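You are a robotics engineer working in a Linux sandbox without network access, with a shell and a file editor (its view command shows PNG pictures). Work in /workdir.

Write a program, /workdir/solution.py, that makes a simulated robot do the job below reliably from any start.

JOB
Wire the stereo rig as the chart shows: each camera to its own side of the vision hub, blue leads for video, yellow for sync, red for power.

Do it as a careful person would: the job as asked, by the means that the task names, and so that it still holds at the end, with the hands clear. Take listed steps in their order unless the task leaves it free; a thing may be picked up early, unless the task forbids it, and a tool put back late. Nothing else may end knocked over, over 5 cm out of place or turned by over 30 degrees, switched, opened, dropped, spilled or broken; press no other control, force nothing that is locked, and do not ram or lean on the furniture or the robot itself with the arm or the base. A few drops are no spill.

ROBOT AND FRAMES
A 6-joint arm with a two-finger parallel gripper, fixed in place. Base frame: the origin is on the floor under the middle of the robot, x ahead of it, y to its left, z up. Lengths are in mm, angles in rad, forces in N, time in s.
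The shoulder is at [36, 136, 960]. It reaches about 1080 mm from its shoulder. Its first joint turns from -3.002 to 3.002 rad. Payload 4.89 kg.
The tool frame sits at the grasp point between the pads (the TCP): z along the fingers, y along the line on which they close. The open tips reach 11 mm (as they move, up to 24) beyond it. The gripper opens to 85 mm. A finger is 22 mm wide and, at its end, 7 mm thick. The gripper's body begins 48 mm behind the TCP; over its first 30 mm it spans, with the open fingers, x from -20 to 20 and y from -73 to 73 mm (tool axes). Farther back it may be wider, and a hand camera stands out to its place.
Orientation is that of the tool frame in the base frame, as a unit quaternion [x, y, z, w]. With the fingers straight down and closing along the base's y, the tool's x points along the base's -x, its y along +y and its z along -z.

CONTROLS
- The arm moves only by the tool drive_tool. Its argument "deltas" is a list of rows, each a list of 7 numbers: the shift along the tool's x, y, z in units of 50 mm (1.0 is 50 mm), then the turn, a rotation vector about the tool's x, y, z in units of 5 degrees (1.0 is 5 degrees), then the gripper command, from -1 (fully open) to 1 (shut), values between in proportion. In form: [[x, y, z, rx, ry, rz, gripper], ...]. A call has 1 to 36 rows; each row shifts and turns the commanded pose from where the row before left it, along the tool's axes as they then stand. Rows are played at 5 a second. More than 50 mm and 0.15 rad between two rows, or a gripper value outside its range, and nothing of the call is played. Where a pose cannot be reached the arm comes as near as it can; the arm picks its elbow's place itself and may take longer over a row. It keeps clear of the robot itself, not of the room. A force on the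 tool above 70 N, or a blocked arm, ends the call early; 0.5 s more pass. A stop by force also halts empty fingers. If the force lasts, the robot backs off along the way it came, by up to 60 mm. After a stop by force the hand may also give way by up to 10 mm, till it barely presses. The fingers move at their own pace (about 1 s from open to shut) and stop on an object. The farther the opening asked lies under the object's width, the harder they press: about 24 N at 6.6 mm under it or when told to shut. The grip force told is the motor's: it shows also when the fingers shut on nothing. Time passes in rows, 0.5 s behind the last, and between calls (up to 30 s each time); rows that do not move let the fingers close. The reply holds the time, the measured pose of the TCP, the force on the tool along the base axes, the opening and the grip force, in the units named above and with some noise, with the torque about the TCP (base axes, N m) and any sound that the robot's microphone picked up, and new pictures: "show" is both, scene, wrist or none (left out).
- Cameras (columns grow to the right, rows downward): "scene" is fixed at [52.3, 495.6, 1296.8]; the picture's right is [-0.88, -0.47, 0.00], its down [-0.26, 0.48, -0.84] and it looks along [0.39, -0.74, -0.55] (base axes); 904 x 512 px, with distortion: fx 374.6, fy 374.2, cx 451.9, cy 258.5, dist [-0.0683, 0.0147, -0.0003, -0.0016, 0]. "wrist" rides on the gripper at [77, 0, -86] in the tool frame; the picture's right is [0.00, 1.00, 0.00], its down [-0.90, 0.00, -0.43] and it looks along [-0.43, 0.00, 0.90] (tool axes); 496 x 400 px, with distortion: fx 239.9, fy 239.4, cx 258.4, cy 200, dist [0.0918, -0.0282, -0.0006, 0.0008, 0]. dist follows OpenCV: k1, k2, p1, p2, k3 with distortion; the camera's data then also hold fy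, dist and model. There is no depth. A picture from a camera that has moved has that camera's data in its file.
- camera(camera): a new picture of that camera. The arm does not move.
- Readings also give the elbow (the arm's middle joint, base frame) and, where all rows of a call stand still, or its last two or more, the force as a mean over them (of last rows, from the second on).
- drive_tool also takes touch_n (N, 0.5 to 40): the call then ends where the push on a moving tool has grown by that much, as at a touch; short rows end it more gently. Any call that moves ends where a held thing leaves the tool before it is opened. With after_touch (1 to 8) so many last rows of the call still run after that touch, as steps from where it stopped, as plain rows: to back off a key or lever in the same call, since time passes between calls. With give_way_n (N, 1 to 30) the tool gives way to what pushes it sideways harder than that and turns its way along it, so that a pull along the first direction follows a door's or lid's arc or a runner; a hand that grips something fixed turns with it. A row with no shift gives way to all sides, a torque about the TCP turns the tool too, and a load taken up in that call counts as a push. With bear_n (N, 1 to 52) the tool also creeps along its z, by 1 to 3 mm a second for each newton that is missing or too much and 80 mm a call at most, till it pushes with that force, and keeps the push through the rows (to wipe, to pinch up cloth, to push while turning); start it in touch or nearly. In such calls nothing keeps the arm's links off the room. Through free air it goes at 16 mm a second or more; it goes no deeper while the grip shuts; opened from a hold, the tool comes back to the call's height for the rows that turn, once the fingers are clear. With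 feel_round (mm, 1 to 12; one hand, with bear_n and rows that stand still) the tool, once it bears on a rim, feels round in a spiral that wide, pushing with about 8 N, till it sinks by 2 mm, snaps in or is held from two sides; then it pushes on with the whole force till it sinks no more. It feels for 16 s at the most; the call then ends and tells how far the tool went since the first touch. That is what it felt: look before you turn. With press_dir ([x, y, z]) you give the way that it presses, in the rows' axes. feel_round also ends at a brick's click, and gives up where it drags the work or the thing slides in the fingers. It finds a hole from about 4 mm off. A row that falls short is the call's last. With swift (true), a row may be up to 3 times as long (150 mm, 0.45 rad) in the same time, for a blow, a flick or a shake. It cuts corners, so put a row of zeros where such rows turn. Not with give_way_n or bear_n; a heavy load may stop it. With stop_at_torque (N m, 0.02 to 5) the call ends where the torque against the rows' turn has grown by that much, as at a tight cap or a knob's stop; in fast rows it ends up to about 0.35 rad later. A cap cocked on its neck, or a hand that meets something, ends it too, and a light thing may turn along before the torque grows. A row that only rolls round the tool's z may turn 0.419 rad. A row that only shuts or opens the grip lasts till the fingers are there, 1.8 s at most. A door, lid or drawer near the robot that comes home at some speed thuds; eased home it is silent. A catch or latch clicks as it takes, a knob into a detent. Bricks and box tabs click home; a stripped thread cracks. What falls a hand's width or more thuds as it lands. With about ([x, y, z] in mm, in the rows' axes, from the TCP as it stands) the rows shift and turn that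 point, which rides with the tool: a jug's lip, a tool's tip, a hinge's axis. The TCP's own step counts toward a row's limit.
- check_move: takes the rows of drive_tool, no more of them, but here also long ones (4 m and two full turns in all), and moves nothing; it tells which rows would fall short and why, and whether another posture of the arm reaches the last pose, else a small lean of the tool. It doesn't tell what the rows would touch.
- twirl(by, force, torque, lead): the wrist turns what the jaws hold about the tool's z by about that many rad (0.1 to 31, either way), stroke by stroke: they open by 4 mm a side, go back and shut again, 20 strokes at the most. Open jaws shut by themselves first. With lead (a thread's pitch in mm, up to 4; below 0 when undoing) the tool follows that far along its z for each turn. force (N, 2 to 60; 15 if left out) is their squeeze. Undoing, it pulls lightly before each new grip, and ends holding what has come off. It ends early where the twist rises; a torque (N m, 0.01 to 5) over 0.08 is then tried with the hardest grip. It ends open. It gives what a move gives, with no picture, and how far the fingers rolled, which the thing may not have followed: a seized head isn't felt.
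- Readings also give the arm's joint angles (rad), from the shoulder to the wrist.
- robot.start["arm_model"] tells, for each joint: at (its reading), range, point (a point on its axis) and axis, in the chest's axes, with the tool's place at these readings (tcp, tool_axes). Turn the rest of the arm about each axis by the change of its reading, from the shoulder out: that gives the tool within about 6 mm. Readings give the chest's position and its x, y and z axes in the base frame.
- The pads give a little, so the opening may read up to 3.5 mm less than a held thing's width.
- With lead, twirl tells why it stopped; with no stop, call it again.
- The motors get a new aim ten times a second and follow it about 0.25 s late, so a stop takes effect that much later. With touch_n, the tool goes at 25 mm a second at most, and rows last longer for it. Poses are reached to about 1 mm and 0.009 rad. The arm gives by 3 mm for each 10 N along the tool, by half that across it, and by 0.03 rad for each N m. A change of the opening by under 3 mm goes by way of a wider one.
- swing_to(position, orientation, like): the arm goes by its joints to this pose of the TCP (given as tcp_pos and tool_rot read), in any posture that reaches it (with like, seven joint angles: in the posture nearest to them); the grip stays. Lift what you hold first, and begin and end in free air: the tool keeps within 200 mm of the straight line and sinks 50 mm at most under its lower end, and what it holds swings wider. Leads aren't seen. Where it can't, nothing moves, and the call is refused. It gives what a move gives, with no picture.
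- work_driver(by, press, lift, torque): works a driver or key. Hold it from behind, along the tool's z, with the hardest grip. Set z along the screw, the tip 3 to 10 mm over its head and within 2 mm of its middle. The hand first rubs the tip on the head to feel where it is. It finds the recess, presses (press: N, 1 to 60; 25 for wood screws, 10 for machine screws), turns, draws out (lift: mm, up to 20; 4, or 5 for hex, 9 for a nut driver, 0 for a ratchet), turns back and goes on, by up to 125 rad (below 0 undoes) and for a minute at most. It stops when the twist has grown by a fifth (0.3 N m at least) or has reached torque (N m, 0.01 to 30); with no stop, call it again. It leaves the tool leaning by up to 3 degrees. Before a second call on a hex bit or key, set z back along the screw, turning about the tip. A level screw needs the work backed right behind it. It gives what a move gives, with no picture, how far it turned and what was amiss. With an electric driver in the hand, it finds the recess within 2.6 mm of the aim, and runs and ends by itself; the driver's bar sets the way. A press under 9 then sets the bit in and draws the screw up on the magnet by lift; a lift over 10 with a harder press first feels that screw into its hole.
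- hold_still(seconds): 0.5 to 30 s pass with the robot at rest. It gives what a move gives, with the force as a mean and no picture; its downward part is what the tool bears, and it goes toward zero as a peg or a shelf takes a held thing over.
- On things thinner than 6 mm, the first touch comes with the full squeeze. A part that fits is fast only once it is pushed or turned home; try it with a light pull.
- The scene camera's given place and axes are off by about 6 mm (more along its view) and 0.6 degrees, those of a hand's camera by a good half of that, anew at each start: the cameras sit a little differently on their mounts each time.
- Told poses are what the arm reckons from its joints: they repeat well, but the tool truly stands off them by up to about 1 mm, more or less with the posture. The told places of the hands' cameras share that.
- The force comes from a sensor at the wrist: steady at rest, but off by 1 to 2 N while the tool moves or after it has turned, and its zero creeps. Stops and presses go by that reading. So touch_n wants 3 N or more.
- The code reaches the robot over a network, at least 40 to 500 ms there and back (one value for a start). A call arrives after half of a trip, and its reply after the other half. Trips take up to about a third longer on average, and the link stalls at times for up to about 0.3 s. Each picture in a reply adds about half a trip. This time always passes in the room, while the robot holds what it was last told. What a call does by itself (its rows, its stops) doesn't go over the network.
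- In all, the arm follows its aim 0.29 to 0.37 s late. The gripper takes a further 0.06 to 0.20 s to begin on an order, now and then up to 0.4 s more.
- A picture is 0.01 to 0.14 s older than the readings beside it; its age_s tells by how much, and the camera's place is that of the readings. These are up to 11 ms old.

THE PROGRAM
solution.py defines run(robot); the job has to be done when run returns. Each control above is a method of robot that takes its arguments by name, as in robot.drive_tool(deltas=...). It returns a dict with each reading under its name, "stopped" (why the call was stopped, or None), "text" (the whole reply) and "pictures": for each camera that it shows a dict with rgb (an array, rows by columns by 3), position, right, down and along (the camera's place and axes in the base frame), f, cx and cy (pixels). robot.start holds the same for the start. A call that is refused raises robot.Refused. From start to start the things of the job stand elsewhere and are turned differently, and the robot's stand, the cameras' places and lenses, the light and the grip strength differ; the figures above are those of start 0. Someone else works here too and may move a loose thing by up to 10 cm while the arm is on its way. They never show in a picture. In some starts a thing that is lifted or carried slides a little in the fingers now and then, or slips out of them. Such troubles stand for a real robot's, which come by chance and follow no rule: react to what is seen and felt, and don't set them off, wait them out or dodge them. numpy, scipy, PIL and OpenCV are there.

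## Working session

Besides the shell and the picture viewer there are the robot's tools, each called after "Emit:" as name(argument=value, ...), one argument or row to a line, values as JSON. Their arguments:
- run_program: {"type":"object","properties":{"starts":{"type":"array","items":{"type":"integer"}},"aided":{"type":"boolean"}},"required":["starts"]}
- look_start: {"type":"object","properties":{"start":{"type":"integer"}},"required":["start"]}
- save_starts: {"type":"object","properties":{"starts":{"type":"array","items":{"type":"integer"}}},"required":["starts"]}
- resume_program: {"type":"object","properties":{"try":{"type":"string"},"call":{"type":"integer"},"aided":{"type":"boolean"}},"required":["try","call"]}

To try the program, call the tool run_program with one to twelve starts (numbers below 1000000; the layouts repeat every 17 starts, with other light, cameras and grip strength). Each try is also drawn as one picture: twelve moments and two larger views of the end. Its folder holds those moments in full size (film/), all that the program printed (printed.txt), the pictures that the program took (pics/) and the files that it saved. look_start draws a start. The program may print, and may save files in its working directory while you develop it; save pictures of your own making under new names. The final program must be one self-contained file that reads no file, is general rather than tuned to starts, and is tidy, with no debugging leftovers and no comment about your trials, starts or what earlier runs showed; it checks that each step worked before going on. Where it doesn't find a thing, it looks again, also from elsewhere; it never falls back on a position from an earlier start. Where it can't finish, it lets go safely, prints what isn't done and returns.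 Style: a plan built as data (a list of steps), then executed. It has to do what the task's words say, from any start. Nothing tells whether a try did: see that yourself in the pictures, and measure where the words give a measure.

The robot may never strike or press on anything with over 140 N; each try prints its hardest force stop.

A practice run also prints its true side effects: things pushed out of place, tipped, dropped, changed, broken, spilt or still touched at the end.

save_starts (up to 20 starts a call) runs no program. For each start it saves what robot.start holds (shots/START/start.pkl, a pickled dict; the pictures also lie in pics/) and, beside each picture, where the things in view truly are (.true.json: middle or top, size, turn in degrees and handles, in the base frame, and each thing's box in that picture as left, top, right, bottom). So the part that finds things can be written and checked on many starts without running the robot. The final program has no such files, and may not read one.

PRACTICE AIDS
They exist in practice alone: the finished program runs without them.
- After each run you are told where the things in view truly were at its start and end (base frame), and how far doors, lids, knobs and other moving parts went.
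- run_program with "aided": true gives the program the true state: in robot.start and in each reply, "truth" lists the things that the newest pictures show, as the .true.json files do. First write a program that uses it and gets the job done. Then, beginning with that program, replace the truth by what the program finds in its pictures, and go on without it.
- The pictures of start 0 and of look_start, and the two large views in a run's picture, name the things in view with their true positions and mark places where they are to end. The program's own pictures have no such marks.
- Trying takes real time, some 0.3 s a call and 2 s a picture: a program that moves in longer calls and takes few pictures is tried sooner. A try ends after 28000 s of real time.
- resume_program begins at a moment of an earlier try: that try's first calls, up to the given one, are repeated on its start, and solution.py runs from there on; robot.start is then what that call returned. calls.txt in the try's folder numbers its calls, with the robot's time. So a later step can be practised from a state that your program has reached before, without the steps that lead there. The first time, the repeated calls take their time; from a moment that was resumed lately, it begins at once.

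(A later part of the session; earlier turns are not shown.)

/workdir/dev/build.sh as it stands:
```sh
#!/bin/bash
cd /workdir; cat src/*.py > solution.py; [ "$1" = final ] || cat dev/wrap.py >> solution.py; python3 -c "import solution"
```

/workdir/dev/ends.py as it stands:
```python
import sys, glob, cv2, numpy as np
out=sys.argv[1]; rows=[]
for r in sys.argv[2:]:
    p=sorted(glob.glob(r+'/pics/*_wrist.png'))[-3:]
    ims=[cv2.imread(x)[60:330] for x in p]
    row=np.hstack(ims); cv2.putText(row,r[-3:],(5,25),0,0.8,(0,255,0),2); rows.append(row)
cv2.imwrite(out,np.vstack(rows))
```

```bash
cat /tmp/bash_jobs.1000/c36fae44117e/stderr | tail; head -2 /tmp/bash_jobs.1000/c36fae44117e/stdout; grep -c PAIR /tmp/bash_jobs.1000/c36fae44117e/stdout; grep -v PAIR /tmp/bash_jobs.1000/c36fae44117e/stdout | tail -n +3 | cut -c1-190 | head -30; grep PAIR /tmp/bash_jobs.1000/c36fae44117e/stdout | tr -d "\"'" | cut -c1-200| head -12
```

```text
418 1565 short 0 long 0 none 0
418 1565 short 0 long 0 none 0
36
('020_start100', 193) SHIFT 1.1 left cable at [-122.  314.] by [-65.   0.] lean 0  => SHIFT 1.1 left cable at [-101.  276.] by [ -0. -90.] lean 0 b[-188,530,3]@103 b[-57,232,8]@-40
('020_start100', 224) PLUG 2.5 b[-107,247,8]@-28 -> hub's left blue gap 28 mate b[ => PLUG 2.5 b[-107,247,8]@-28 -> hub's left blue gap 28 mate b[-198,531,3]@90
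('020_start107', 195) SHIFT 3.6 left boot at [-124.  252.] by [-60. -25.] lean 0 b => SHIFT 3.6 left boot at [-124.  252.] by [-60. -25.] lean 0 b[-188,546,3]@68 b[-113,227,8]@-66
('020_start107', 208) PLUG 1.9 b[-172,201,8]@-68 -> hub's left blue gap 28 mate b[ => PLUG 1.9 b[-172,201,8]@-68 -> hub's left blue gap 28 mate b[-200,532,3]@78
('021_start33', 171) SHIFT 2.2 right cable at [-126. -206.] by [-83.  34.] lean 0 => SHIFT 5.1 left cable at [-162.  208.] by [ 34. -83.] lean 0 r[-151,145,8]@-76 r[-140,485,8]@66
('021_start33', 298) SHIFT 5.2 left cable at [-162.  208.] by [ -0. -65.] lean 0  => SHIFT 5.3 left cable at [-162.  208.] by [ 34. -83.] lean 0 r[-151,145,8]@-76 r[-140,485,8]@66
('021_start36', 149) SHIFT -0.5 left cable at [-127.  216.] by [ -0. 155.] lean 0 => SHIFT -0.3 left cable at [-127.  216.] by [ -0. 155.] lean 0 y[-64,92,3]@-45 y[-13,235,41]@-0
('022_start111', 138) SHIFT 3.3 left cable at [ 53. 348.] by [-200.    0.] lean 12 => SHIFT 3.4 left cable at [ 53. 348.] by [-200.    0.] lean 12 b[91,412,3]@53 b[-16,99,7]@-106
('022_start112', 11) SHIFT 1.2 left cable at [-39. 254.] by [-155.    0.] lean 22 => SHIFT 1.2 left cable at [-39. 254.] by [-143.   59.] lean 22 b[-24,429,8]@92 b[-11,90,8]@-87
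('022_start116', 11) SHIFT 1.7 right cable at [-41. -98.] by [-120.    0.] lean 1 => SHIFT 1.8 right cable at [-26. -76.] by [-120.    0.] lean 22 y[-41,-302,8]@-95 y[-14,35,8]@87
(020_start100, 193) PAIR {(left, blue, [b[-176, 532, 3]@84, b[-57, 232, 8]@-40])} {(left, blue, [b[-188, 530, 3]@103, b[-57, 232, 8]@-40])}
(020_start100, 206) PAIR {(left, blue, [b[-107, 247, 8]@-29, b[-184, 528, 3]@70])} {(left, blue, [b[-107, 247, 8]@-29, b[-188, 529, 3]@76])}
(020_start100, 224) PAIR {(left, blue, [b[-107, 247, 8]@-28, b[-183, 528, 3]@70])} {(left, blue, [b[-107, 247, 8]@-28, b[-198, 531, 3]@90])}
(020_start101, 56) PAIR {(left, red, [r[-127, 289, 8]@-63, r[-62, 577, 3]@36])} {(left, red, [r[-127, 289, 8]@-63, r[-59, 569, 3]@24])}
(020_start101, 73) PAIR {(left, red, [r[-103, 223, 8]@-74, r[-71, 571, 3]@49])} {(left, red, [r[-103, 223, 8]@-74, r[-71, 567, 3]@49])}
(020_start102, 21) PAIR {(right, blue, [b[-111, -462, 8]@-79, b[-184, -103, 3]@111])} {(right, blue, [b[-111, -462, 8]@-79, b[-185, -105, 3]@113])}
(020_start102, 51) PAIR {(right, blue, [b[-111, -462, 8]@-79, b[-185, -105, 3]@113])} {(right, blue, [b[-111, -462, 8]@-79, b[-185, -107, 3]@115])}
(020_start102, 64) PAIR {(right, blue, [b[-112, -462, 8]@-79, b[-164, -117, 3]@91])} {(right, blue, [b[-112, -462, 8]@-79, b[-188, -106, 3]@117])}
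(020_start107, 177) PAIR {(left, blue, [b[-113, 227, 8]@-66, b[-195, 549, 3]@76])} {(left, blue, [b[-113, 227, 8]@-66, b[-193, 548, 3]@73])}
(020_start107, 195) PAIR {(left, blue, [b[-113, 227, 8]@-66, b[-190, 546, 3]@70])} {(left, blue, [b[-113, 227, 8]@-66, b[-188, 546, 3]@68])}
(020_start107, 208) PAIR {(left, blue, [b[-172, 201, 8]@-68, b[-208, 534, 3]@90])} {(left, blue, [b[-172, 201, 8]@-68, b[-200, 532, 3]@78])}
(021_start33, 35) PAIR {(left, red, [r[-133, 281, 8]@-56, r[-211, 621, 3]@104])} {(left, red, [r[-133, 281, 8]@-56, r[-183, 625, 3]@90])}
```

```bash
cd /workdir && dev/build.sh && cat dev/u.py | head -40
```

```text
# unaided summary: counts, last inspection, and a montage of the three last inspection pictures
__name__='x'; exec(open('/workdir/dev/sv.py').read())
import re
for r in sorted(sys.argv[1:],key=lambda r:int(r.split('start')[1])):
    w,C,S=load(r); L=open(r+'/log.txt').read()
    seen=[float(x) if x!='None' else 99 for l in re.findall(r'seen [\w ]+ \[(.*)\]',L)[-3:] for x in l.split(', ')]
    print(r[5:],'out %.1f'%max(seen),'t %.0f'%C[-1][2]['t'],'Fmax %.0f'%max(length(np.array(c[2]['contact_force'])) for c in C),L.split()[-1],{k:L.count(k) for k in ('SHIFT',' pin at','TROUBLE','FEEL','ROLL','PUT DOWN','PRESS','heard','  stop','Traceback','INJECT') if k in L})
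```

Emit:
run_program(
  starts=[204,212,213,214,215,216,221,225,238],
  aided=false,
)

```text
start 204: the program ran to its end; ended at 707 s after 263 calls; force stops 0; side effects: none; picture: runs/025_start204/film.png
truly, at the start (base frame, mm): yellow sync lead middle [563.0, 327.0, 743.0]; yellow sync plug middle [559.0, 156.0, 747.0], turned 179.0 degrees; yellow sync plug middle [567.0, 497.0, 747.0], turned -1.0 degrees; red power lead middle [633.0, 286.0, 743.0]; red power plug middle [629.0, 118.0, 747.0], turned 179.0 degrees; red power plug middle [637.0, 455.0, 747.0], turned -1.0 degrees; blue video lead middle [698.0, 366.0, 743.0]; blue video plug middle [748.0, 204.0, 747.0], turned -163.0 degrees; blue video plug middle [647.0, 528.0, 747.0], turned 17.0 degrees; blue video lead middle [638.0, -195.0, 743.0]; blue video plug middle [608.0, -28.0, 747.0], turned 10.0 degrees; blue video plug middle [668.0, -363.0, 747.0], turned -170.0 degrees; yellow sync lead middle [755.0, -163.0, 743.0]; yellow sync plug middle [752.0, 8.0, 747.0], turned 1.0 degrees; yellow sync plug middle [758.0, -333.0, 747.0], turned -179.0 degrees; red power lead middle [735.0, -45.0, 743.0]
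truly, at the end (base frame, mm): yellow sync lead middle [682.0, 248.0, 768.0]; yellow sync plug middle [768.0, 155.0, 780.0], turned -90.0 degrees; yellow sync plug middle [768.0, 335.0, 780.0], turned -90.0 degrees; red power lead middle [702.0, 244.0, 767.0]; red power plug middle [766.0, 120.0, 780.0], turned -90.0 degrees; red power plug middle [766.0, 370.0, 780.0], turned -90.0 degrees; blue video lead middle [673.0, 249.0, 762.0]; blue video plug middle [767.0, 190.0, 780.0], turned -90.0 degrees; blue video plug middle [767.0, 300.0, 780.0], turned -90.0 degrees; blue video lead middle [673.0, -36.0, 769.0]; blue video plug middle [767.0, 10.0, 780.0], turned -90.0 degrees; blue video plug middle [768.0, -100.0, 780.0], turned -90.0 degrees; yellow sync lead middle [684.0, -40.0, 763.0]; yellow sync plug middle [768.0, 45.0, 780.0], turned -90.0 degrees; yellow sync plug middle [768.0, -135.0, 780.0], turned -90.0 degrees; red power lead middle [703.0, -44.0, 773.0]
All six leads are plugged in.

start 212: the program ran to its end; ended at 502 s after 211 calls; force stops 0; side effects: none; picture: runs/025_start212/film.png
truly, at the start (base frame, mm): yellow sync lead middle [521.0, 120.0, 743.0]; yellow sync plug middle [517.0, -51.0, 747.0], turned 179.0 degrees; yellow sync plug middle [526.0, 290.0, 747.0], turned -1.0 degrees; red power lead middle [580.0, 219.0, 743.0]; red power plug middle [597.0, 52.0, 747.0], turned -174.0 degrees; red power plug middle [563.0, 387.0, 747.0], turned 6.0 degrees; blue video lead middle [640.0, 199.0, 743.0]; blue video plug middle [654.0, 30.0, 747.0], turned -175.0 degrees; blue video plug middle [624.0, 368.0, 747.0], turned 5.0 degrees; blue video lead middle [577.0, -301.0, 743.0]; blue video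 plug middle [527.0, -138.0, 747.0], turned 17.0 degrees; blue video plug middle [627.0, -463.0, 747.0], turned -163.0 degrees; yellow sync lead middle [652.0, -215.0, 743.0]; yellow sync plug middle [609.0, -50.0, 747.0], turned 15.0 degrees; yellow sync plug middle [696.0, -380.0, 747.0], turned -165.0 degrees; red power lead middle [716.0, -239.0, 747.0]
truly, at the end (base frame, mm): yellow sync lead middle [632.0, 98.0, 768.0]; yellow sync plug middle [718.0, 5.0, 780.0], turned -90.0 degrees; yellow sync plug middle [718.0, 185.0, 780.0], turned -90.0 degrees; red power lead middle [653.0, 94.0, 767.0]; red power plug middle [716.0, -30.0, 780.0], turned -90.0 degrees; red power plug middle [716.0, 220.0, 780.0], turned -90.0 degrees; blue video lead middle [623.0, 97.0, 762.0]; blue video plug middle [717.0, 40.0, 780.0], turned -90.0 degrees; blue video plug middle [717.0, 150.0, 780.0], turned -90.0 degrees; blue video lead middle [624.0, -186.0, 765.0]; blue video plug middle [718.0, -140.0, 780.0], turned -90.0 degrees; blue video plug middle [718.0, -250.0, 780.0], turned -90.0 degrees; yellow sync lead middle [633.0, -191.0, 765.0]; yellow sync plug middle [718.0, -105.0, 780.0], turned -90.0 degrees; yellow sync plug middle [718.0, -285.0, 780.0], turned -90.0 degrees; red power lead middle [658.0, -200.0, 765.0]
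All six leads are plugged in.

start 213: the program ran to its end; ended at 708 s after 273 calls; force stops 0; side effects: none; picture: runs/025_start213/film.png
truly, at the start (base frame, mm): yellow sync lead middle [676.0, 389.0, 743.0]; yellow sync plug middle [656.0, 220.0, 747.0], turned 173.0 degrees; yellow sync plug middle [695.0, 559.0, 747.0], turned -7.0 degrees; red power lead middle [758.0, 385.0, 743.0]; red power plug middle [699.0, 227.0, 747.0], turned 160.0 degrees; red power plug middle [815.0, 543.0, 747.0], turned -20.0 degrees; blue video lead middle [843.0, 361.0, 744.0]; blue video plug middle [811.0, 193.0, 747.0], turned 164.0 degrees; blue video plug middle [908.0, 519.0, 747.0], turned -16.0 degrees; blue video lead middle [635.0, -21.0, 743.0]; blue video plug middle [617.0, 148.0, 747.0], turned 6.0 degrees; blue video plug middle [653.0, -190.0, 747.0], turned -174.0 degrees; yellow sync lead middle [801.0, -74.0, 743.0]; yellow sync plug middle [784.0, 95.0, 747.0], turned 6.0 degrees; yellow sync plug middle [818.0, -244.0, 747.0], turned -174.0 degrees; red power lead middle [777.0, -170.0, 743.0]
truly, at the end (base frame, mm): yellow sync lead middle [731.0, 248.0, 769.0]; yellow sync plug middle [818.0, 155.0, 780.0], turned -90.0 degrees; yellow sync plug middle [818.0, 335.0, 780.0], turned -90.0 degrees; red power lead middle [752.0, 244.0, 767.0]; red power plug middle [816.0, 120.0, 780.0], turned -90.0 degrees; red power plug middle [816.0, 370.0, 780.0], turned -90.0 degrees; blue video lead middle [721.0, 243.0, 762.0]; blue video plug middle [817.0, 190.0, 780.0], turned -90.0 degrees; blue video plug middle [817.0, 300.0, 780.0], turned -90.0 degrees; blue video lead middle [725.0, -36.0, 762.0]; blue video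 plug middle [818.0, 10.0, 780.0], turned -90.0 degrees; blue video plug middle [818.0, -100.0, 780.0], turned -90.0 degrees; yellow sync lead middle [736.0, -39.0, 760.0]; yellow sync plug middle [818.0, 45.0, 780.0], turned -90.0 degrees; yellow sync plug middle [818.0, -135.0, 780.0], turned -90.0 degrees; red power lead middle [757.0, -44.0, 762.0]
All six leads are plugged in.

start 214: the program ran to its end; ended at 657 s after 248 calls; force stops 0; side effects: none; picture: runs/025_start214/film.png
truly, at the start (base frame, mm): yellow sync lead middle [645.0, 211.0, 743.0]; yellow sync plug middle [645.0, 40.0, 747.0], turned -180.0 degrees; yellow sync plug middle [644.0, 381.0, 747.0], turned 0.0 degrees; red power lead middle [703.0, 266.0, 743.0]; red power plug middle [690.0, 99.0, 747.0], turned 176.0 degrees; red power plug middle [714.0, 434.0, 747.0], turned -4.0 degrees; blue video lead middle [812.0, 259.0, 743.0]; blue video plug middle [817.0, 89.0, 747.0], turned -178.0 degrees; blue video plug middle [805.0, 429.0, 747.0], turned 2.0 degrees; blue video lead middle [686.0, -130.0, 743.0]; blue video plug middle [738.0, 31.0, 747.0], turned -18.0 degrees; blue video plug middle [633.0, -292.0, 747.0], turned 162.0 degrees; yellow sync lead middle [771.0, -124.0, 743.0]; yellow sync plug middle [782.0, 46.0, 747.0], turned 4.0 degrees; yellow sync plug middle [803.0, -294.0, 747.0], turned -176.0 degrees; red power lead middle [821.0, -291.0, 745.0]
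truly, at the end (base frame, mm): yellow sync lead middle [732.0, 148.0, 767.0]; yellow sync plug middle [818.0, 55.0, 780.0], turned -90.0 degrees; yellow sync plug middle [818.0, 235.0, 780.0], turned -90.0 degrees; red power lead middle [753.0, 144.0, 767.0]; red power plug middle [816.0, 20.0, 780.0], turned -90.0 degrees; red power plug middle [816.0, 270.0, 780.0], turned -90.0 degrees; blue video lead middle [723.0, 149.0, 762.0]; blue video plug middle [817.0, 90.0, 780.0], turned -90.0 degrees; blue video plug middle [818.0, 200.0, 780.0], turned -90.0 degrees; blue video lead middle [724.0, -136.0, 764.0]; blue video plug middle [817.0, -90.0, 780.0], turned -90.0 degrees; blue video plug middle [818.0, -200.0, 780.0], turned -90.0 degrees; yellow sync lead middle [733.0, -155.0, 759.0]; yellow sync plug middle [818.0, -55.0, 780.0], turned -90.0 degrees; yellow sync plug middle [818.0, -235.0, 780.0], turned -90.0 degrees; red power lead middle [748.0, -147.0, 768.0]
All six leads are plugged in.

start 215: the program ran to its end; ended at 496 s after 224 calls; force stops 0; side effects: none; picture: runs/025_start215/film.png
truly, at the start (base frame, mm): yellow sync lead middle [463.0, 260.0, 743.0]; yellow sync plug middle [466.0, 89.0, 747.0], turned -179.0 degrees; yellow sync plug middle [460.0, 430.0, 747.0], turned 1.0 degrees; red power lead middle [591.0, 340.0, 743.0]; red power plug middle [639.0, 179.0, 747.0], turned -164.0 degrees; red power plug middle [543.0, 501.0, 747.0], turned 17.0 degrees; blue video lead middle [624.0, 227.0, 744.0]; blue video plug middle [644.0, 58.0, 747.0], turned -176.0 degrees; blue video plug middle [622.0, 397.0, 747.0], turned 4.0 degrees; blue video lead middle [501.0, -181.0, 743.0]; blue video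 plug middle [496.0, -12.0, 747.0], turned 2.0 degrees; blue video plug middle [506.0, -351.0, 747.0], turned -178.0 degrees; yellow sync lead middle [524.0, -30.0, 743.0]; yellow sync plug middle [503.0, 140.0, 747.0], turned 6.0 degrees; yellow sync plug middle [537.0, -199.0, 747.0], turned -174.0 degrees; red power lead middle [642.0, -164.0, 743.0]
truly, at the end (base frame, mm): yellow sync lead middle [582.0, 248.0, 768.0]; yellow sync plug middle [668.0, 155.0, 780.0], turned -90.0 degrees; yellow sync plug middle [668.0, 335.0, 780.0], turned -90.0 degrees; red power lead middle [602.0, 244.0, 765.0]; red power plug middle [666.0, 121.0, 780.0], turned -91.0 degrees; red power plug middle [665.0, 369.0, 780.0], turned -88.0 degrees; blue video lead middle [576.0, 238.0, 762.0]; blue video plug middle [667.0, 190.0, 780.0], turned -90.0 degrees; blue video plug middle [667.0, 300.0, 780.0], turned -90.0 degrees; blue video lead middle [574.0, -36.0, 765.0]; blue video plug middle [667.0, 10.0, 780.0], turned -90.0 degrees; blue video plug middle [668.0, -100.0, 780.0], turned -90.0 degrees; yellow sync lead middle [584.0, -41.0, 765.0]; yellow sync plug middle [668.0, 45.0, 780.0], turned -90.0 degrees; yellow sync plug middle [668.0, -135.0, 780.0], turned -90.0 degrees; red power lead middle [604.0, -45.0, 767.0]
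All six leads are plugged in.

start 216: the program ran to its end; ended at 442 s after 200 calls; force stops 0; side effects: none; picture: runs/025_start216/film.png
truly, at the start (base frame, mm): yellow sync lead middle [540.0, 201.0, 743.0]; yellow sync plug middle [522.0, 32.0, 747.0], turned 174.0 degrees; yellow sync plug middle [558.0, 371.0, 747.0], turned -6.0 degrees; red power lead middle [703.0, 309.0, 743.0]; red power plug middle [701.0, 141.0, 747.0], turned 179.0 degrees; red power plug middle [705.0, 477.0, 747.0], turned -1.0 degrees; blue video lead middle [662.0, 273.0, 743.0]; blue video plug middle [665.0, 104.0, 747.0], turned -179.0 degrees; blue video plug middle [659.0, 443.0, 747.0], turned 1.0 degrees; blue video lead middle [534.0, -258.0, 743.0]; blue video plug middle [539.0, -88.0, 747.0], turned -2.0 degrees; blue video plug middle [529.0, -428.0, 747.0], turned 178.0 degrees; yellow sync lead middle [683.0, -306.0, 743.0]; yellow sync plug middle [682.0, -136.0, 748.0], turned 1.0 degrees; yellow sync plug middle [685.0, -477.0, 747.0], turned -179.0 degrees; red power lead middle [681.0, -181.0, 743.0]
truly, at the end (base frame, mm): yellow sync lead middle [632.0, 147.0, 769.0]; yellow sync plug middle [718.0, 55.0, 780.0], turned -90.0 degrees; yellow sync plug middle [718.0, 235.0, 780.0], turned -90.0 degrees; red power lead middle [651.0, 145.0, 769.0]; red power plug middle [715.0, 20.0, 780.0], turned -91.0 degrees; red power plug middle [716.0, 270.0, 780.0], turned -90.0 degrees; blue video lead middle [624.0, 152.0, 760.0]; blue video plug middle [718.0, 90.0, 780.0], turned -90.0 degrees; blue video plug middle [717.0, 200.0, 780.0], turned -90.0 degrees; blue video lead middle [624.0, -135.0, 766.0]; blue video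 plug middle [718.0, -90.0, 780.0], turned -90.0 degrees; blue video plug middle [717.0, -200.0, 780.0], turned -90.0 degrees; yellow sync lead middle [633.0, -141.0, 766.0]; yellow sync plug middle [718.0, -55.0, 780.0], turned -90.0 degrees; yellow sync plug middle [718.0, -235.0, 780.0], turned -90.0 degrees; red power lead middle [653.0, -145.0, 769.0]
Setback (connect the left camera's red lead): a finger came down on something.
All six leads are plugged in.

start 221: the program ran to its end; ended at 669 s after 267 calls; force stops 0; side effects: none; picture: runs/025_start221/film.png
truly, at the start (base frame, mm): yellow sync lead middle [563.0, 327.0, 743.0]; yellow sync plug middle [559.0, 156.0, 747.0], turned 179.0 degrees; yellow sync plug middle [567.0, 497.0, 747.0], turned -1.0 degrees; red power lead middle [633.0, 286.0, 743.0]; red power plug middle [629.0, 118.0, 747.0], turned 179.0 degrees; red power plug middle [637.0, 455.0, 747.0], turned -1.0 degrees; blue video lead middle [698.0, 366.0, 743.0]; blue video plug middle [748.0, 204.0, 747.0], turned -163.0 degrees; blue video plug middle [647.0, 528.0, 747.0], turned 17.0 degrees; blue video lead middle [638.0, -195.0, 743.0]; blue video plug middle [608.0, -28.0, 747.0], turned 10.0 degrees; blue video plug middle [668.0, -363.0, 747.0], turned -170.0 degrees; yellow sync lead middle [755.0, -163.0, 743.0]; yellow sync plug middle [752.0, 8.0, 747.0], turned 1.0 degrees; yellow sync plug middle [758.0, -333.0, 747.0], turned -179.0 degrees; red power lead middle [735.0, -45.0, 743.0]
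truly, at the end (base frame, mm): yellow sync lead middle [681.0, 248.0, 771.0]; yellow sync plug middle [768.0, 155.0, 780.0], turned -90.0 degrees; yellow sync plug middle [768.0, 335.0, 780.0], turned -90.0 degrees; red power lead middle [699.0, 244.0, 770.0]; red power plug middle [766.0, 120.0, 780.0], turned -90.0 degrees; red power plug middle [766.0, 370.0, 780.0], turned -90.0 degrees; blue video lead middle [674.0, 249.0, 760.0]; blue video plug middle [767.0, 190.0, 780.0], turned -90.0 degrees; blue video plug middle [767.0, 300.0, 780.0], turned -90.0 degrees; blue video lead middle [673.0, -35.0, 770.0]; blue video plug middle [768.0, 10.0, 780.0], turned -90.0 degrees; blue video plug middle [768.0, -100.0, 780.0], turned -90.0 degrees; yellow sync lead middle [684.0, -41.0, 762.0]; yellow sync plug middle [768.0, 46.0, 780.0], turned -91.0 degrees; yellow sync plug middle [768.0, -135.0, 780.0], turned -90.0 degrees; red power lead middle [702.0, -45.0, 771.0]
All six leads are plugged in.

start 225: the program ran to its end; ended at 791 s after 274 calls; force stops 0; side effects: none; picture: runs/025_start225/film.png
truly, at the start (base frame, mm): yellow sync lead middle [636.0, 294.0, 744.0]; yellow sync plug middle [637.0, 125.0, 748.0], turned 177.0 degrees; yellow sync plug middle [639.0, 462.0, 747.0], turned -2.0 degrees; red power lead middle [650.0, 217.0, 744.0]; red power plug middle [640.0, 50.0, 747.0], turned 178.0 degrees; red power plug middle [664.0, 383.0, 747.0], turned -3.0 degrees; blue video lead middle [760.0, 209.0, 743.0]; blue video plug middle [746.0, 41.0, 747.0], turned 172.0 degrees; blue video plug middle [794.0, 377.0, 747.0], turned -8.0 degrees; blue video lead middle [712.0, -235.0, 743.0]; blue video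 plug middle [726.0, -66.0, 747.0], turned -5.0 degrees; blue video plug middle [697.0, -405.0, 747.0], turned 175.0 degrees; yellow sync lead middle [638.0, -217.0, 743.0]; yellow sync plug middle [633.0, -47.0, 747.0], turned 1.0 degrees; yellow sync plug middle [641.0, -388.0, 747.0], turned -179.0 degrees; red power lead middle [762.0, -301.0, 743.0]
truly, at the end (base frame, mm): yellow sync lead middle [687.0, 154.0, 763.0]; yellow sync plug middle [768.0, 55.0, 780.0], turned -90.0 degrees; yellow sync plug middle [768.0, 235.0, 780.0], turned -90.0 degrees; red power lead middle [701.0, 143.0, 766.0]; red power plug middle [765.0, 21.0, 779.0], turned -91.0 degrees; red power plug middle [765.0, 270.0, 780.0], turned -89.0 degrees; blue video lead middle [672.0, 150.0, 761.0]; blue video plug middle [767.0, 91.0, 780.0], turned -90.0 degrees; blue video plug middle [767.0, 201.0, 780.0], turned -90.0 degrees; blue video lead middle [674.0, -136.0, 763.0]; blue video plug middle [767.0, -90.0, 780.0], turned -90.0 degrees; blue video plug middle [767.0, -200.0, 779.0], turned -90.0 degrees; yellow sync lead middle [684.0, -141.0, 760.0]; yellow sync plug middle [768.0, -55.0, 780.0], turned -90.0 degrees; red power lead middle [696.0, -147.0, 768.0]; red power plug middle [765.0, -20.0, 779.0], turned -90.0 degrees
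Setback (connect the right camera's blue lead): seen from close by, the plug is not clear.
Setback (connect the left camera's blue lead): the fingers did not close on the right thing.
All six leads are plugged in.

start 238: the program ran to its end; ended at 561 s after 230 calls; force stops 0; side effects: none; picture: runs/025_start238/film.png
truly, at the start (base frame, mm): yellow sync lead middle [563.0, 327.0, 743.0]; yellow sync plug middle [559.0, 156.0, 747.0], turned 179.0 degrees; yellow sync plug middle [567.0, 497.0, 747.0], turned -1.0 degrees; red power lead middle [633.0, 286.0, 743.0]; red power plug middle [629.0, 118.0, 747.0], turned 179.0 degrees; red power plug middle [637.0, 455.0, 747.0], turned -1.0 degrees; blue video lead middle [698.0, 366.0, 743.0]; blue video plug middle [748.0, 204.0, 747.0], turned -163.0 degrees; blue video plug middle [647.0, 528.0, 747.0], turned 17.0 degrees; blue video lead middle [638.0, -195.0, 743.0]; blue video plug middle [608.0, -28.0, 747.0], turned 10.0 degrees; blue video plug middle [668.0, -363.0, 747.0], turned -170.0 degrees; yellow sync lead middle [755.0, -163.0, 743.0]; yellow sync plug middle [752.0, 8.0, 747.0], turned 1.0 degrees; yellow sync plug middle [758.0, -333.0, 747.0], turned -179.0 degrees; red power lead middle [735.0, -45.0, 743.0]
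truly, at the end (base frame, mm): yellow sync lead middle [681.0, 248.0, 770.0]; yellow sync plug middle [768.0, 155.0, 780.0], turned -90.0 degrees; yellow sync plug middle [768.0, 335.0, 780.0], turned -90.0 degrees; red power lead middle [699.0, 244.0, 770.0]; red power plug middle [766.0, 120.0, 780.0], turned -90.0 degrees; red power plug middle [765.0, 370.0, 779.0], turned -90.0 degrees; blue video lead middle [674.0, 249.0, 760.0]; blue video plug middle [767.0, 190.0, 780.0], turned -90.0 degrees; blue video plug middle [767.0, 300.0, 780.0], turned -90.0 degrees; blue video lead middle [674.0, -35.0, 766.0]; blue video plug middle [767.0, 10.0, 780.0], turned -90.0 degrees; blue video plug middle [768.0, -100.0, 780.0], turned -90.0 degrees; yellow sync lead middle [684.0, -41.0, 762.0]; yellow sync plug middle [768.0, 45.0, 780.0], turned -90.0 degrees; yellow sync plug middle [768.0, -135.0, 780.0], turned -90.0 degrees; red power lead middle [703.0, -46.0, 768.0]
All six leads are plugged in.
```

```bash
cd /workdir; python3 dev/u.py runs/025_*; grep -h -B2 -A1 -E "TROUBLE|heard" runs/025_start{216,225}/log.txt | cut -c1-200; dev/build.sh final; diff dev/final_023.py solution.py; awk 'length>120' solution.py | wc -l; python -m pyflakes solution.py 2>&1 | head; grep -n -E "open\(|pickle|imwrite|truth" solution.py
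```

```text
025_start204 out 1.2 t 707 Fmax 21 12 {'SHIFT': 5}
025_start212 out 1.1 t 502 Fmax 21 12 {'SHIFT': 1}
025_start213 out 1.5 t 708 Fmax 21 12 {'SHIFT': 5, ' pin at': 1}
025_start214 out 0.7 t 657 Fmax 20 12 {'SHIFT': 5}
025_start215 out 1.1 t 496 Fmax 19 12 {'SHIFT': 2}
025_start216 out 0.9 t 442 Fmax 23 12 {'TROUBLE': 1, 'FEEL': 1}
025_start221 out 1.5 t 669 Fmax 23 12 {'SHIFT': 4}
025_start225 out 2.6 t 791 Fmax 20 12 {'SHIFT': 9, ' pin at': 1, 'TROUBLE': 2, 'FEEL': 6}
025_start238 out 0.7 t 561 Fmax 20 12 {'SHIFT': 4}
[87 196s] PLUG -1.7 r[-144, 202, 8]@62 -> the left camera's red socket tilt 12 gap 22 mate r[-13, 20, 41]@0
[89 204s]   fit2 [-0.4  0.   1.4] pitch -3.5 yaw 0.0 off 0.01
[90 207s]   TROUBLE take a finger came down on something gap 21.7
[93 217s] PLUG 0.3 r[-149, 206, 8]@68 -> the left camera's red socket tilt 12 gap 27 mate r[-13, 20, 41]@0
--
[160 464s]   insert  [-9.4, 0.1, -0.5]F-4 [0.2, 0.4, -0.3]F-8snap [0.2, 0.4, -0.3]F-12 [0.2, 0.4, -0.2]F-20 [0.2, 0.4, -0.2]F-9
[164 475s] PLUG 4.6 b[-96, -48, 8]@90 -> the hub's right blue socket tilt 12 gap 23 mate b[-82, -392, 8]@-90
[165 481s]   TROUBLE pick seen from close by, the plug is not clear gap 23.2
[165 481s] PLUG 1.3 b[-93, 19, 8]@-106 -> the hub's left blue socket tilt 26 gap 23 mate b[9, 346, 8]@79
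--
[175 513s]   insert  [-15.2, -0.3, -0.6]!F-1 FEEL[-6.3, 0.8, 2.8]!F-1 [-2.4, 0.8, 2.8]F-16snap [-2.5, 0.7, 2.7]F-6
[179 524s] SHIFT 0.5 left boot at [-18. 302.] by [-60.  25.] lean 26 b[-3, 324, 8]@57 b[-13, 90, 41]@0
[184 538s]   TROUBLE take the fingers did not close on the right thing gap 0.0
[188 552s] SHIFT 3.0 left boot at [-16. 301.] by [-25.  60.] lean 26 b[-2, 323, 8]@57 b[-13, 90, 41]@0
662,663c662,664
<         def way_to(i, last):
<             nodes = [last]
---
>         def way_to(i, start):
>             """The course from a node to this end, and the toll for the gaps in it."""
>             nodes = [start]
666c667,668
<             return points[nodes], ndimage.gaussian_filter1d(points[nodes], 2.0, axis=0, mode="nearest")
---
>             return (ndimage.gaussian_filter1d(points[nodes], 2.0, axis=0, mode="nearest"),
>                     totals[i, start] - arc_lengths(points[nodes])[-1])
672,673c674
<                 steps, course = way_to(i, tails[j])
<                 gaps = totals[i, tails[j]] - arc_lengths(steps)[-1]
---
>                 course, gaps = way_to(i, tails[j])
685,687c686,689
<             followed = np.where((own[near] > 0.5) & (totals[i] < 1.15 * CABLE), totals[i], 0)
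<             if followed.max() > 0.3 * CABLE and len(leads) < expected:
<                 course = way_to(i, followed.argmax())[1]
---
>             followed = np.nonzero((own[near] > 0.5) & (totals[i] > 0.3 * CABLE) & (totals[i] < 1.15 * CABLE))[0]
>             if len(followed) and len(leads) < expected:
>                 course, _ = max((way_to(i, start) for start in followed[::3]),
>                                 key=lambda way: arc_lengths(way[0])[-1] - 0.5 * way[1])
1132a1135,1140
>     def nudging(self, lead, spots):
>         """The cost of bringing the lead to each spot, where it may push a loose one over the bench's edge."""
>         brink = np.vstack([np.zeros((0, 3))] + [other.course[self.margin(other.course) < 45] for other
>                                                 in self.survey.leads if other is not lead and len(other.loose) == 2])
>         return (50 - length(spots[:, None] - brink).min(axis=1, initial=50)) / 15
> 
1195a1204
>         effort += np.maximum(0, self.nudging(lead, spot + shifts) - self.nudging(lead, spot[None]) / 2)
1278a1288
>         self.misses = 0                     # surveys in a row that gave no move; the next is made from elsewhere
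1351c1361
<             for nearer in range(0, 200, 20):
---
>             for nearer in range(30 * (self.misses % 3), 200, 20):
1389a1400
>         self.misses = 0 if self.moves else self.misses + 1
0
python3.13: No module named pyflakes
```

```bash
cd /workdir && grep -E "rig |insert|seen " runs/025_start225/log.txt | cut -c1-210; python dev/ends.py /tmp/e1.png runs/025_start225
```

```text
[9 26s] rig [7.810e+02 2.000e-01 7.817e+02] [ 2.209e+00  3.638e+00 -5.328e+00 -1.000e-03 -1.000e-03 -8.000e-03]
[41 139s]   insert  [-10.0, -0.0, -1.5]!F-1 FEEL[-4.2, 1.2, -1.4]!F-1 [-1.9, 0.8, -1.2]F-14snap [-1.9, 0.8, -1.1]F-7
[55 177s]   insert  [-8.3, 0.3, 0.5]F-3 [-1.5, 0.5, -0.1]F-11snap [-1.4, 0.6, -0.0]F-16 [-1.4, 0.6, -0.0]F-6
[69 214s]   insert  [-9.1, 0.6, -0.5]F-2 [-0.8, 0.5, -0.8]F-11snap [-0.7, 0.5, -0.7]F-16 [-0.7, 0.5, -0.8]F-7
[83 252s]   insert  [-6.1, 0.7, 0.2]!F2 [-1.2, 0.4, 0.1]F-8snap [-1.3, 0.4, 0.2]F-12 [-1.2, 0.4, 0.1]F-6
[107 321s]   insert  [-7.3, 0.7, -0.4]!F2 FEEL[-2.0, 0.7, -0.6]!F-1snap [-2.0, 0.7, -0.6]F-13 [-2.0, 0.7, -0.6]F-7
[131 388s]   insert  [-6.1, 0.3, -0.3]!F0 [-0.8, 0.4, -0.3]F-9snap [-0.7, 0.4, -0.3]F-17 [-0.7, 0.4, -0.3]F-7
[145 424s]   insert  [-8.6, 0.8, -0.4]F-2 [-1.3, 0.5, -0.5]F-14snap [-1.3, 0.5, -0.5]F-20 [-1.2, 0.5, -0.6]F-10
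[160 464s]   insert  [-9.4, 0.1, -0.5]F-4 [0.2, 0.4, -0.3]F-8snap [0.2, 0.4, -0.3]F-12 [0.2, 0.4, -0.2]F-20 [0.2, 0.4, -0.2]F-9
[165 481s]   TROUBLE pick seen from close by, the plug is not clear gap 23.2
[175 513s]   insert  [-15.2, -0.3, -0.6]!F-1 FEEL[-6.3, 0.8, 2.8]!F-1 [-2.4, 0.8, 2.8]F-16snap [-2.5, 0.7, 2.7]F-6
[209 612s]   insert  [-11.8, 0.6, 1.2]!F0 FEEL[-2.4, 0.5, 2.0]!F2 [-1.2, 0.6, 2.0]F-8snap [-0.8, 0.6, 2.0]F-13 [-0.8, 0.6, 1.9]F-2
[253 738s]   insert  [-14.1, 0.2, 0.6]!F0 FEEL[-7.4, 0.7, 1.1]!F0 [-3.4, 0.3, 1.3]F-17snap [-3.3, 0.4, 1.3]F-7
[267 771s]   insert  [-12.7, 0.9, 0.8]!F1 FEEL[-4.4, 0.8, 1.2]!F1 [-1.8, 0.5, 1.5]F-11snap [-1.9, 0.5, 1.5]F-5
[270 778s]   seen hub [1.5, 0.7, 0.5, 0.8, 1.4, 2.1]
[271 781s]   seen right camera [2.6, 0.9, 0.0]
[272 786s]   seen left camera [0.0, 0.2, 0.6]
```

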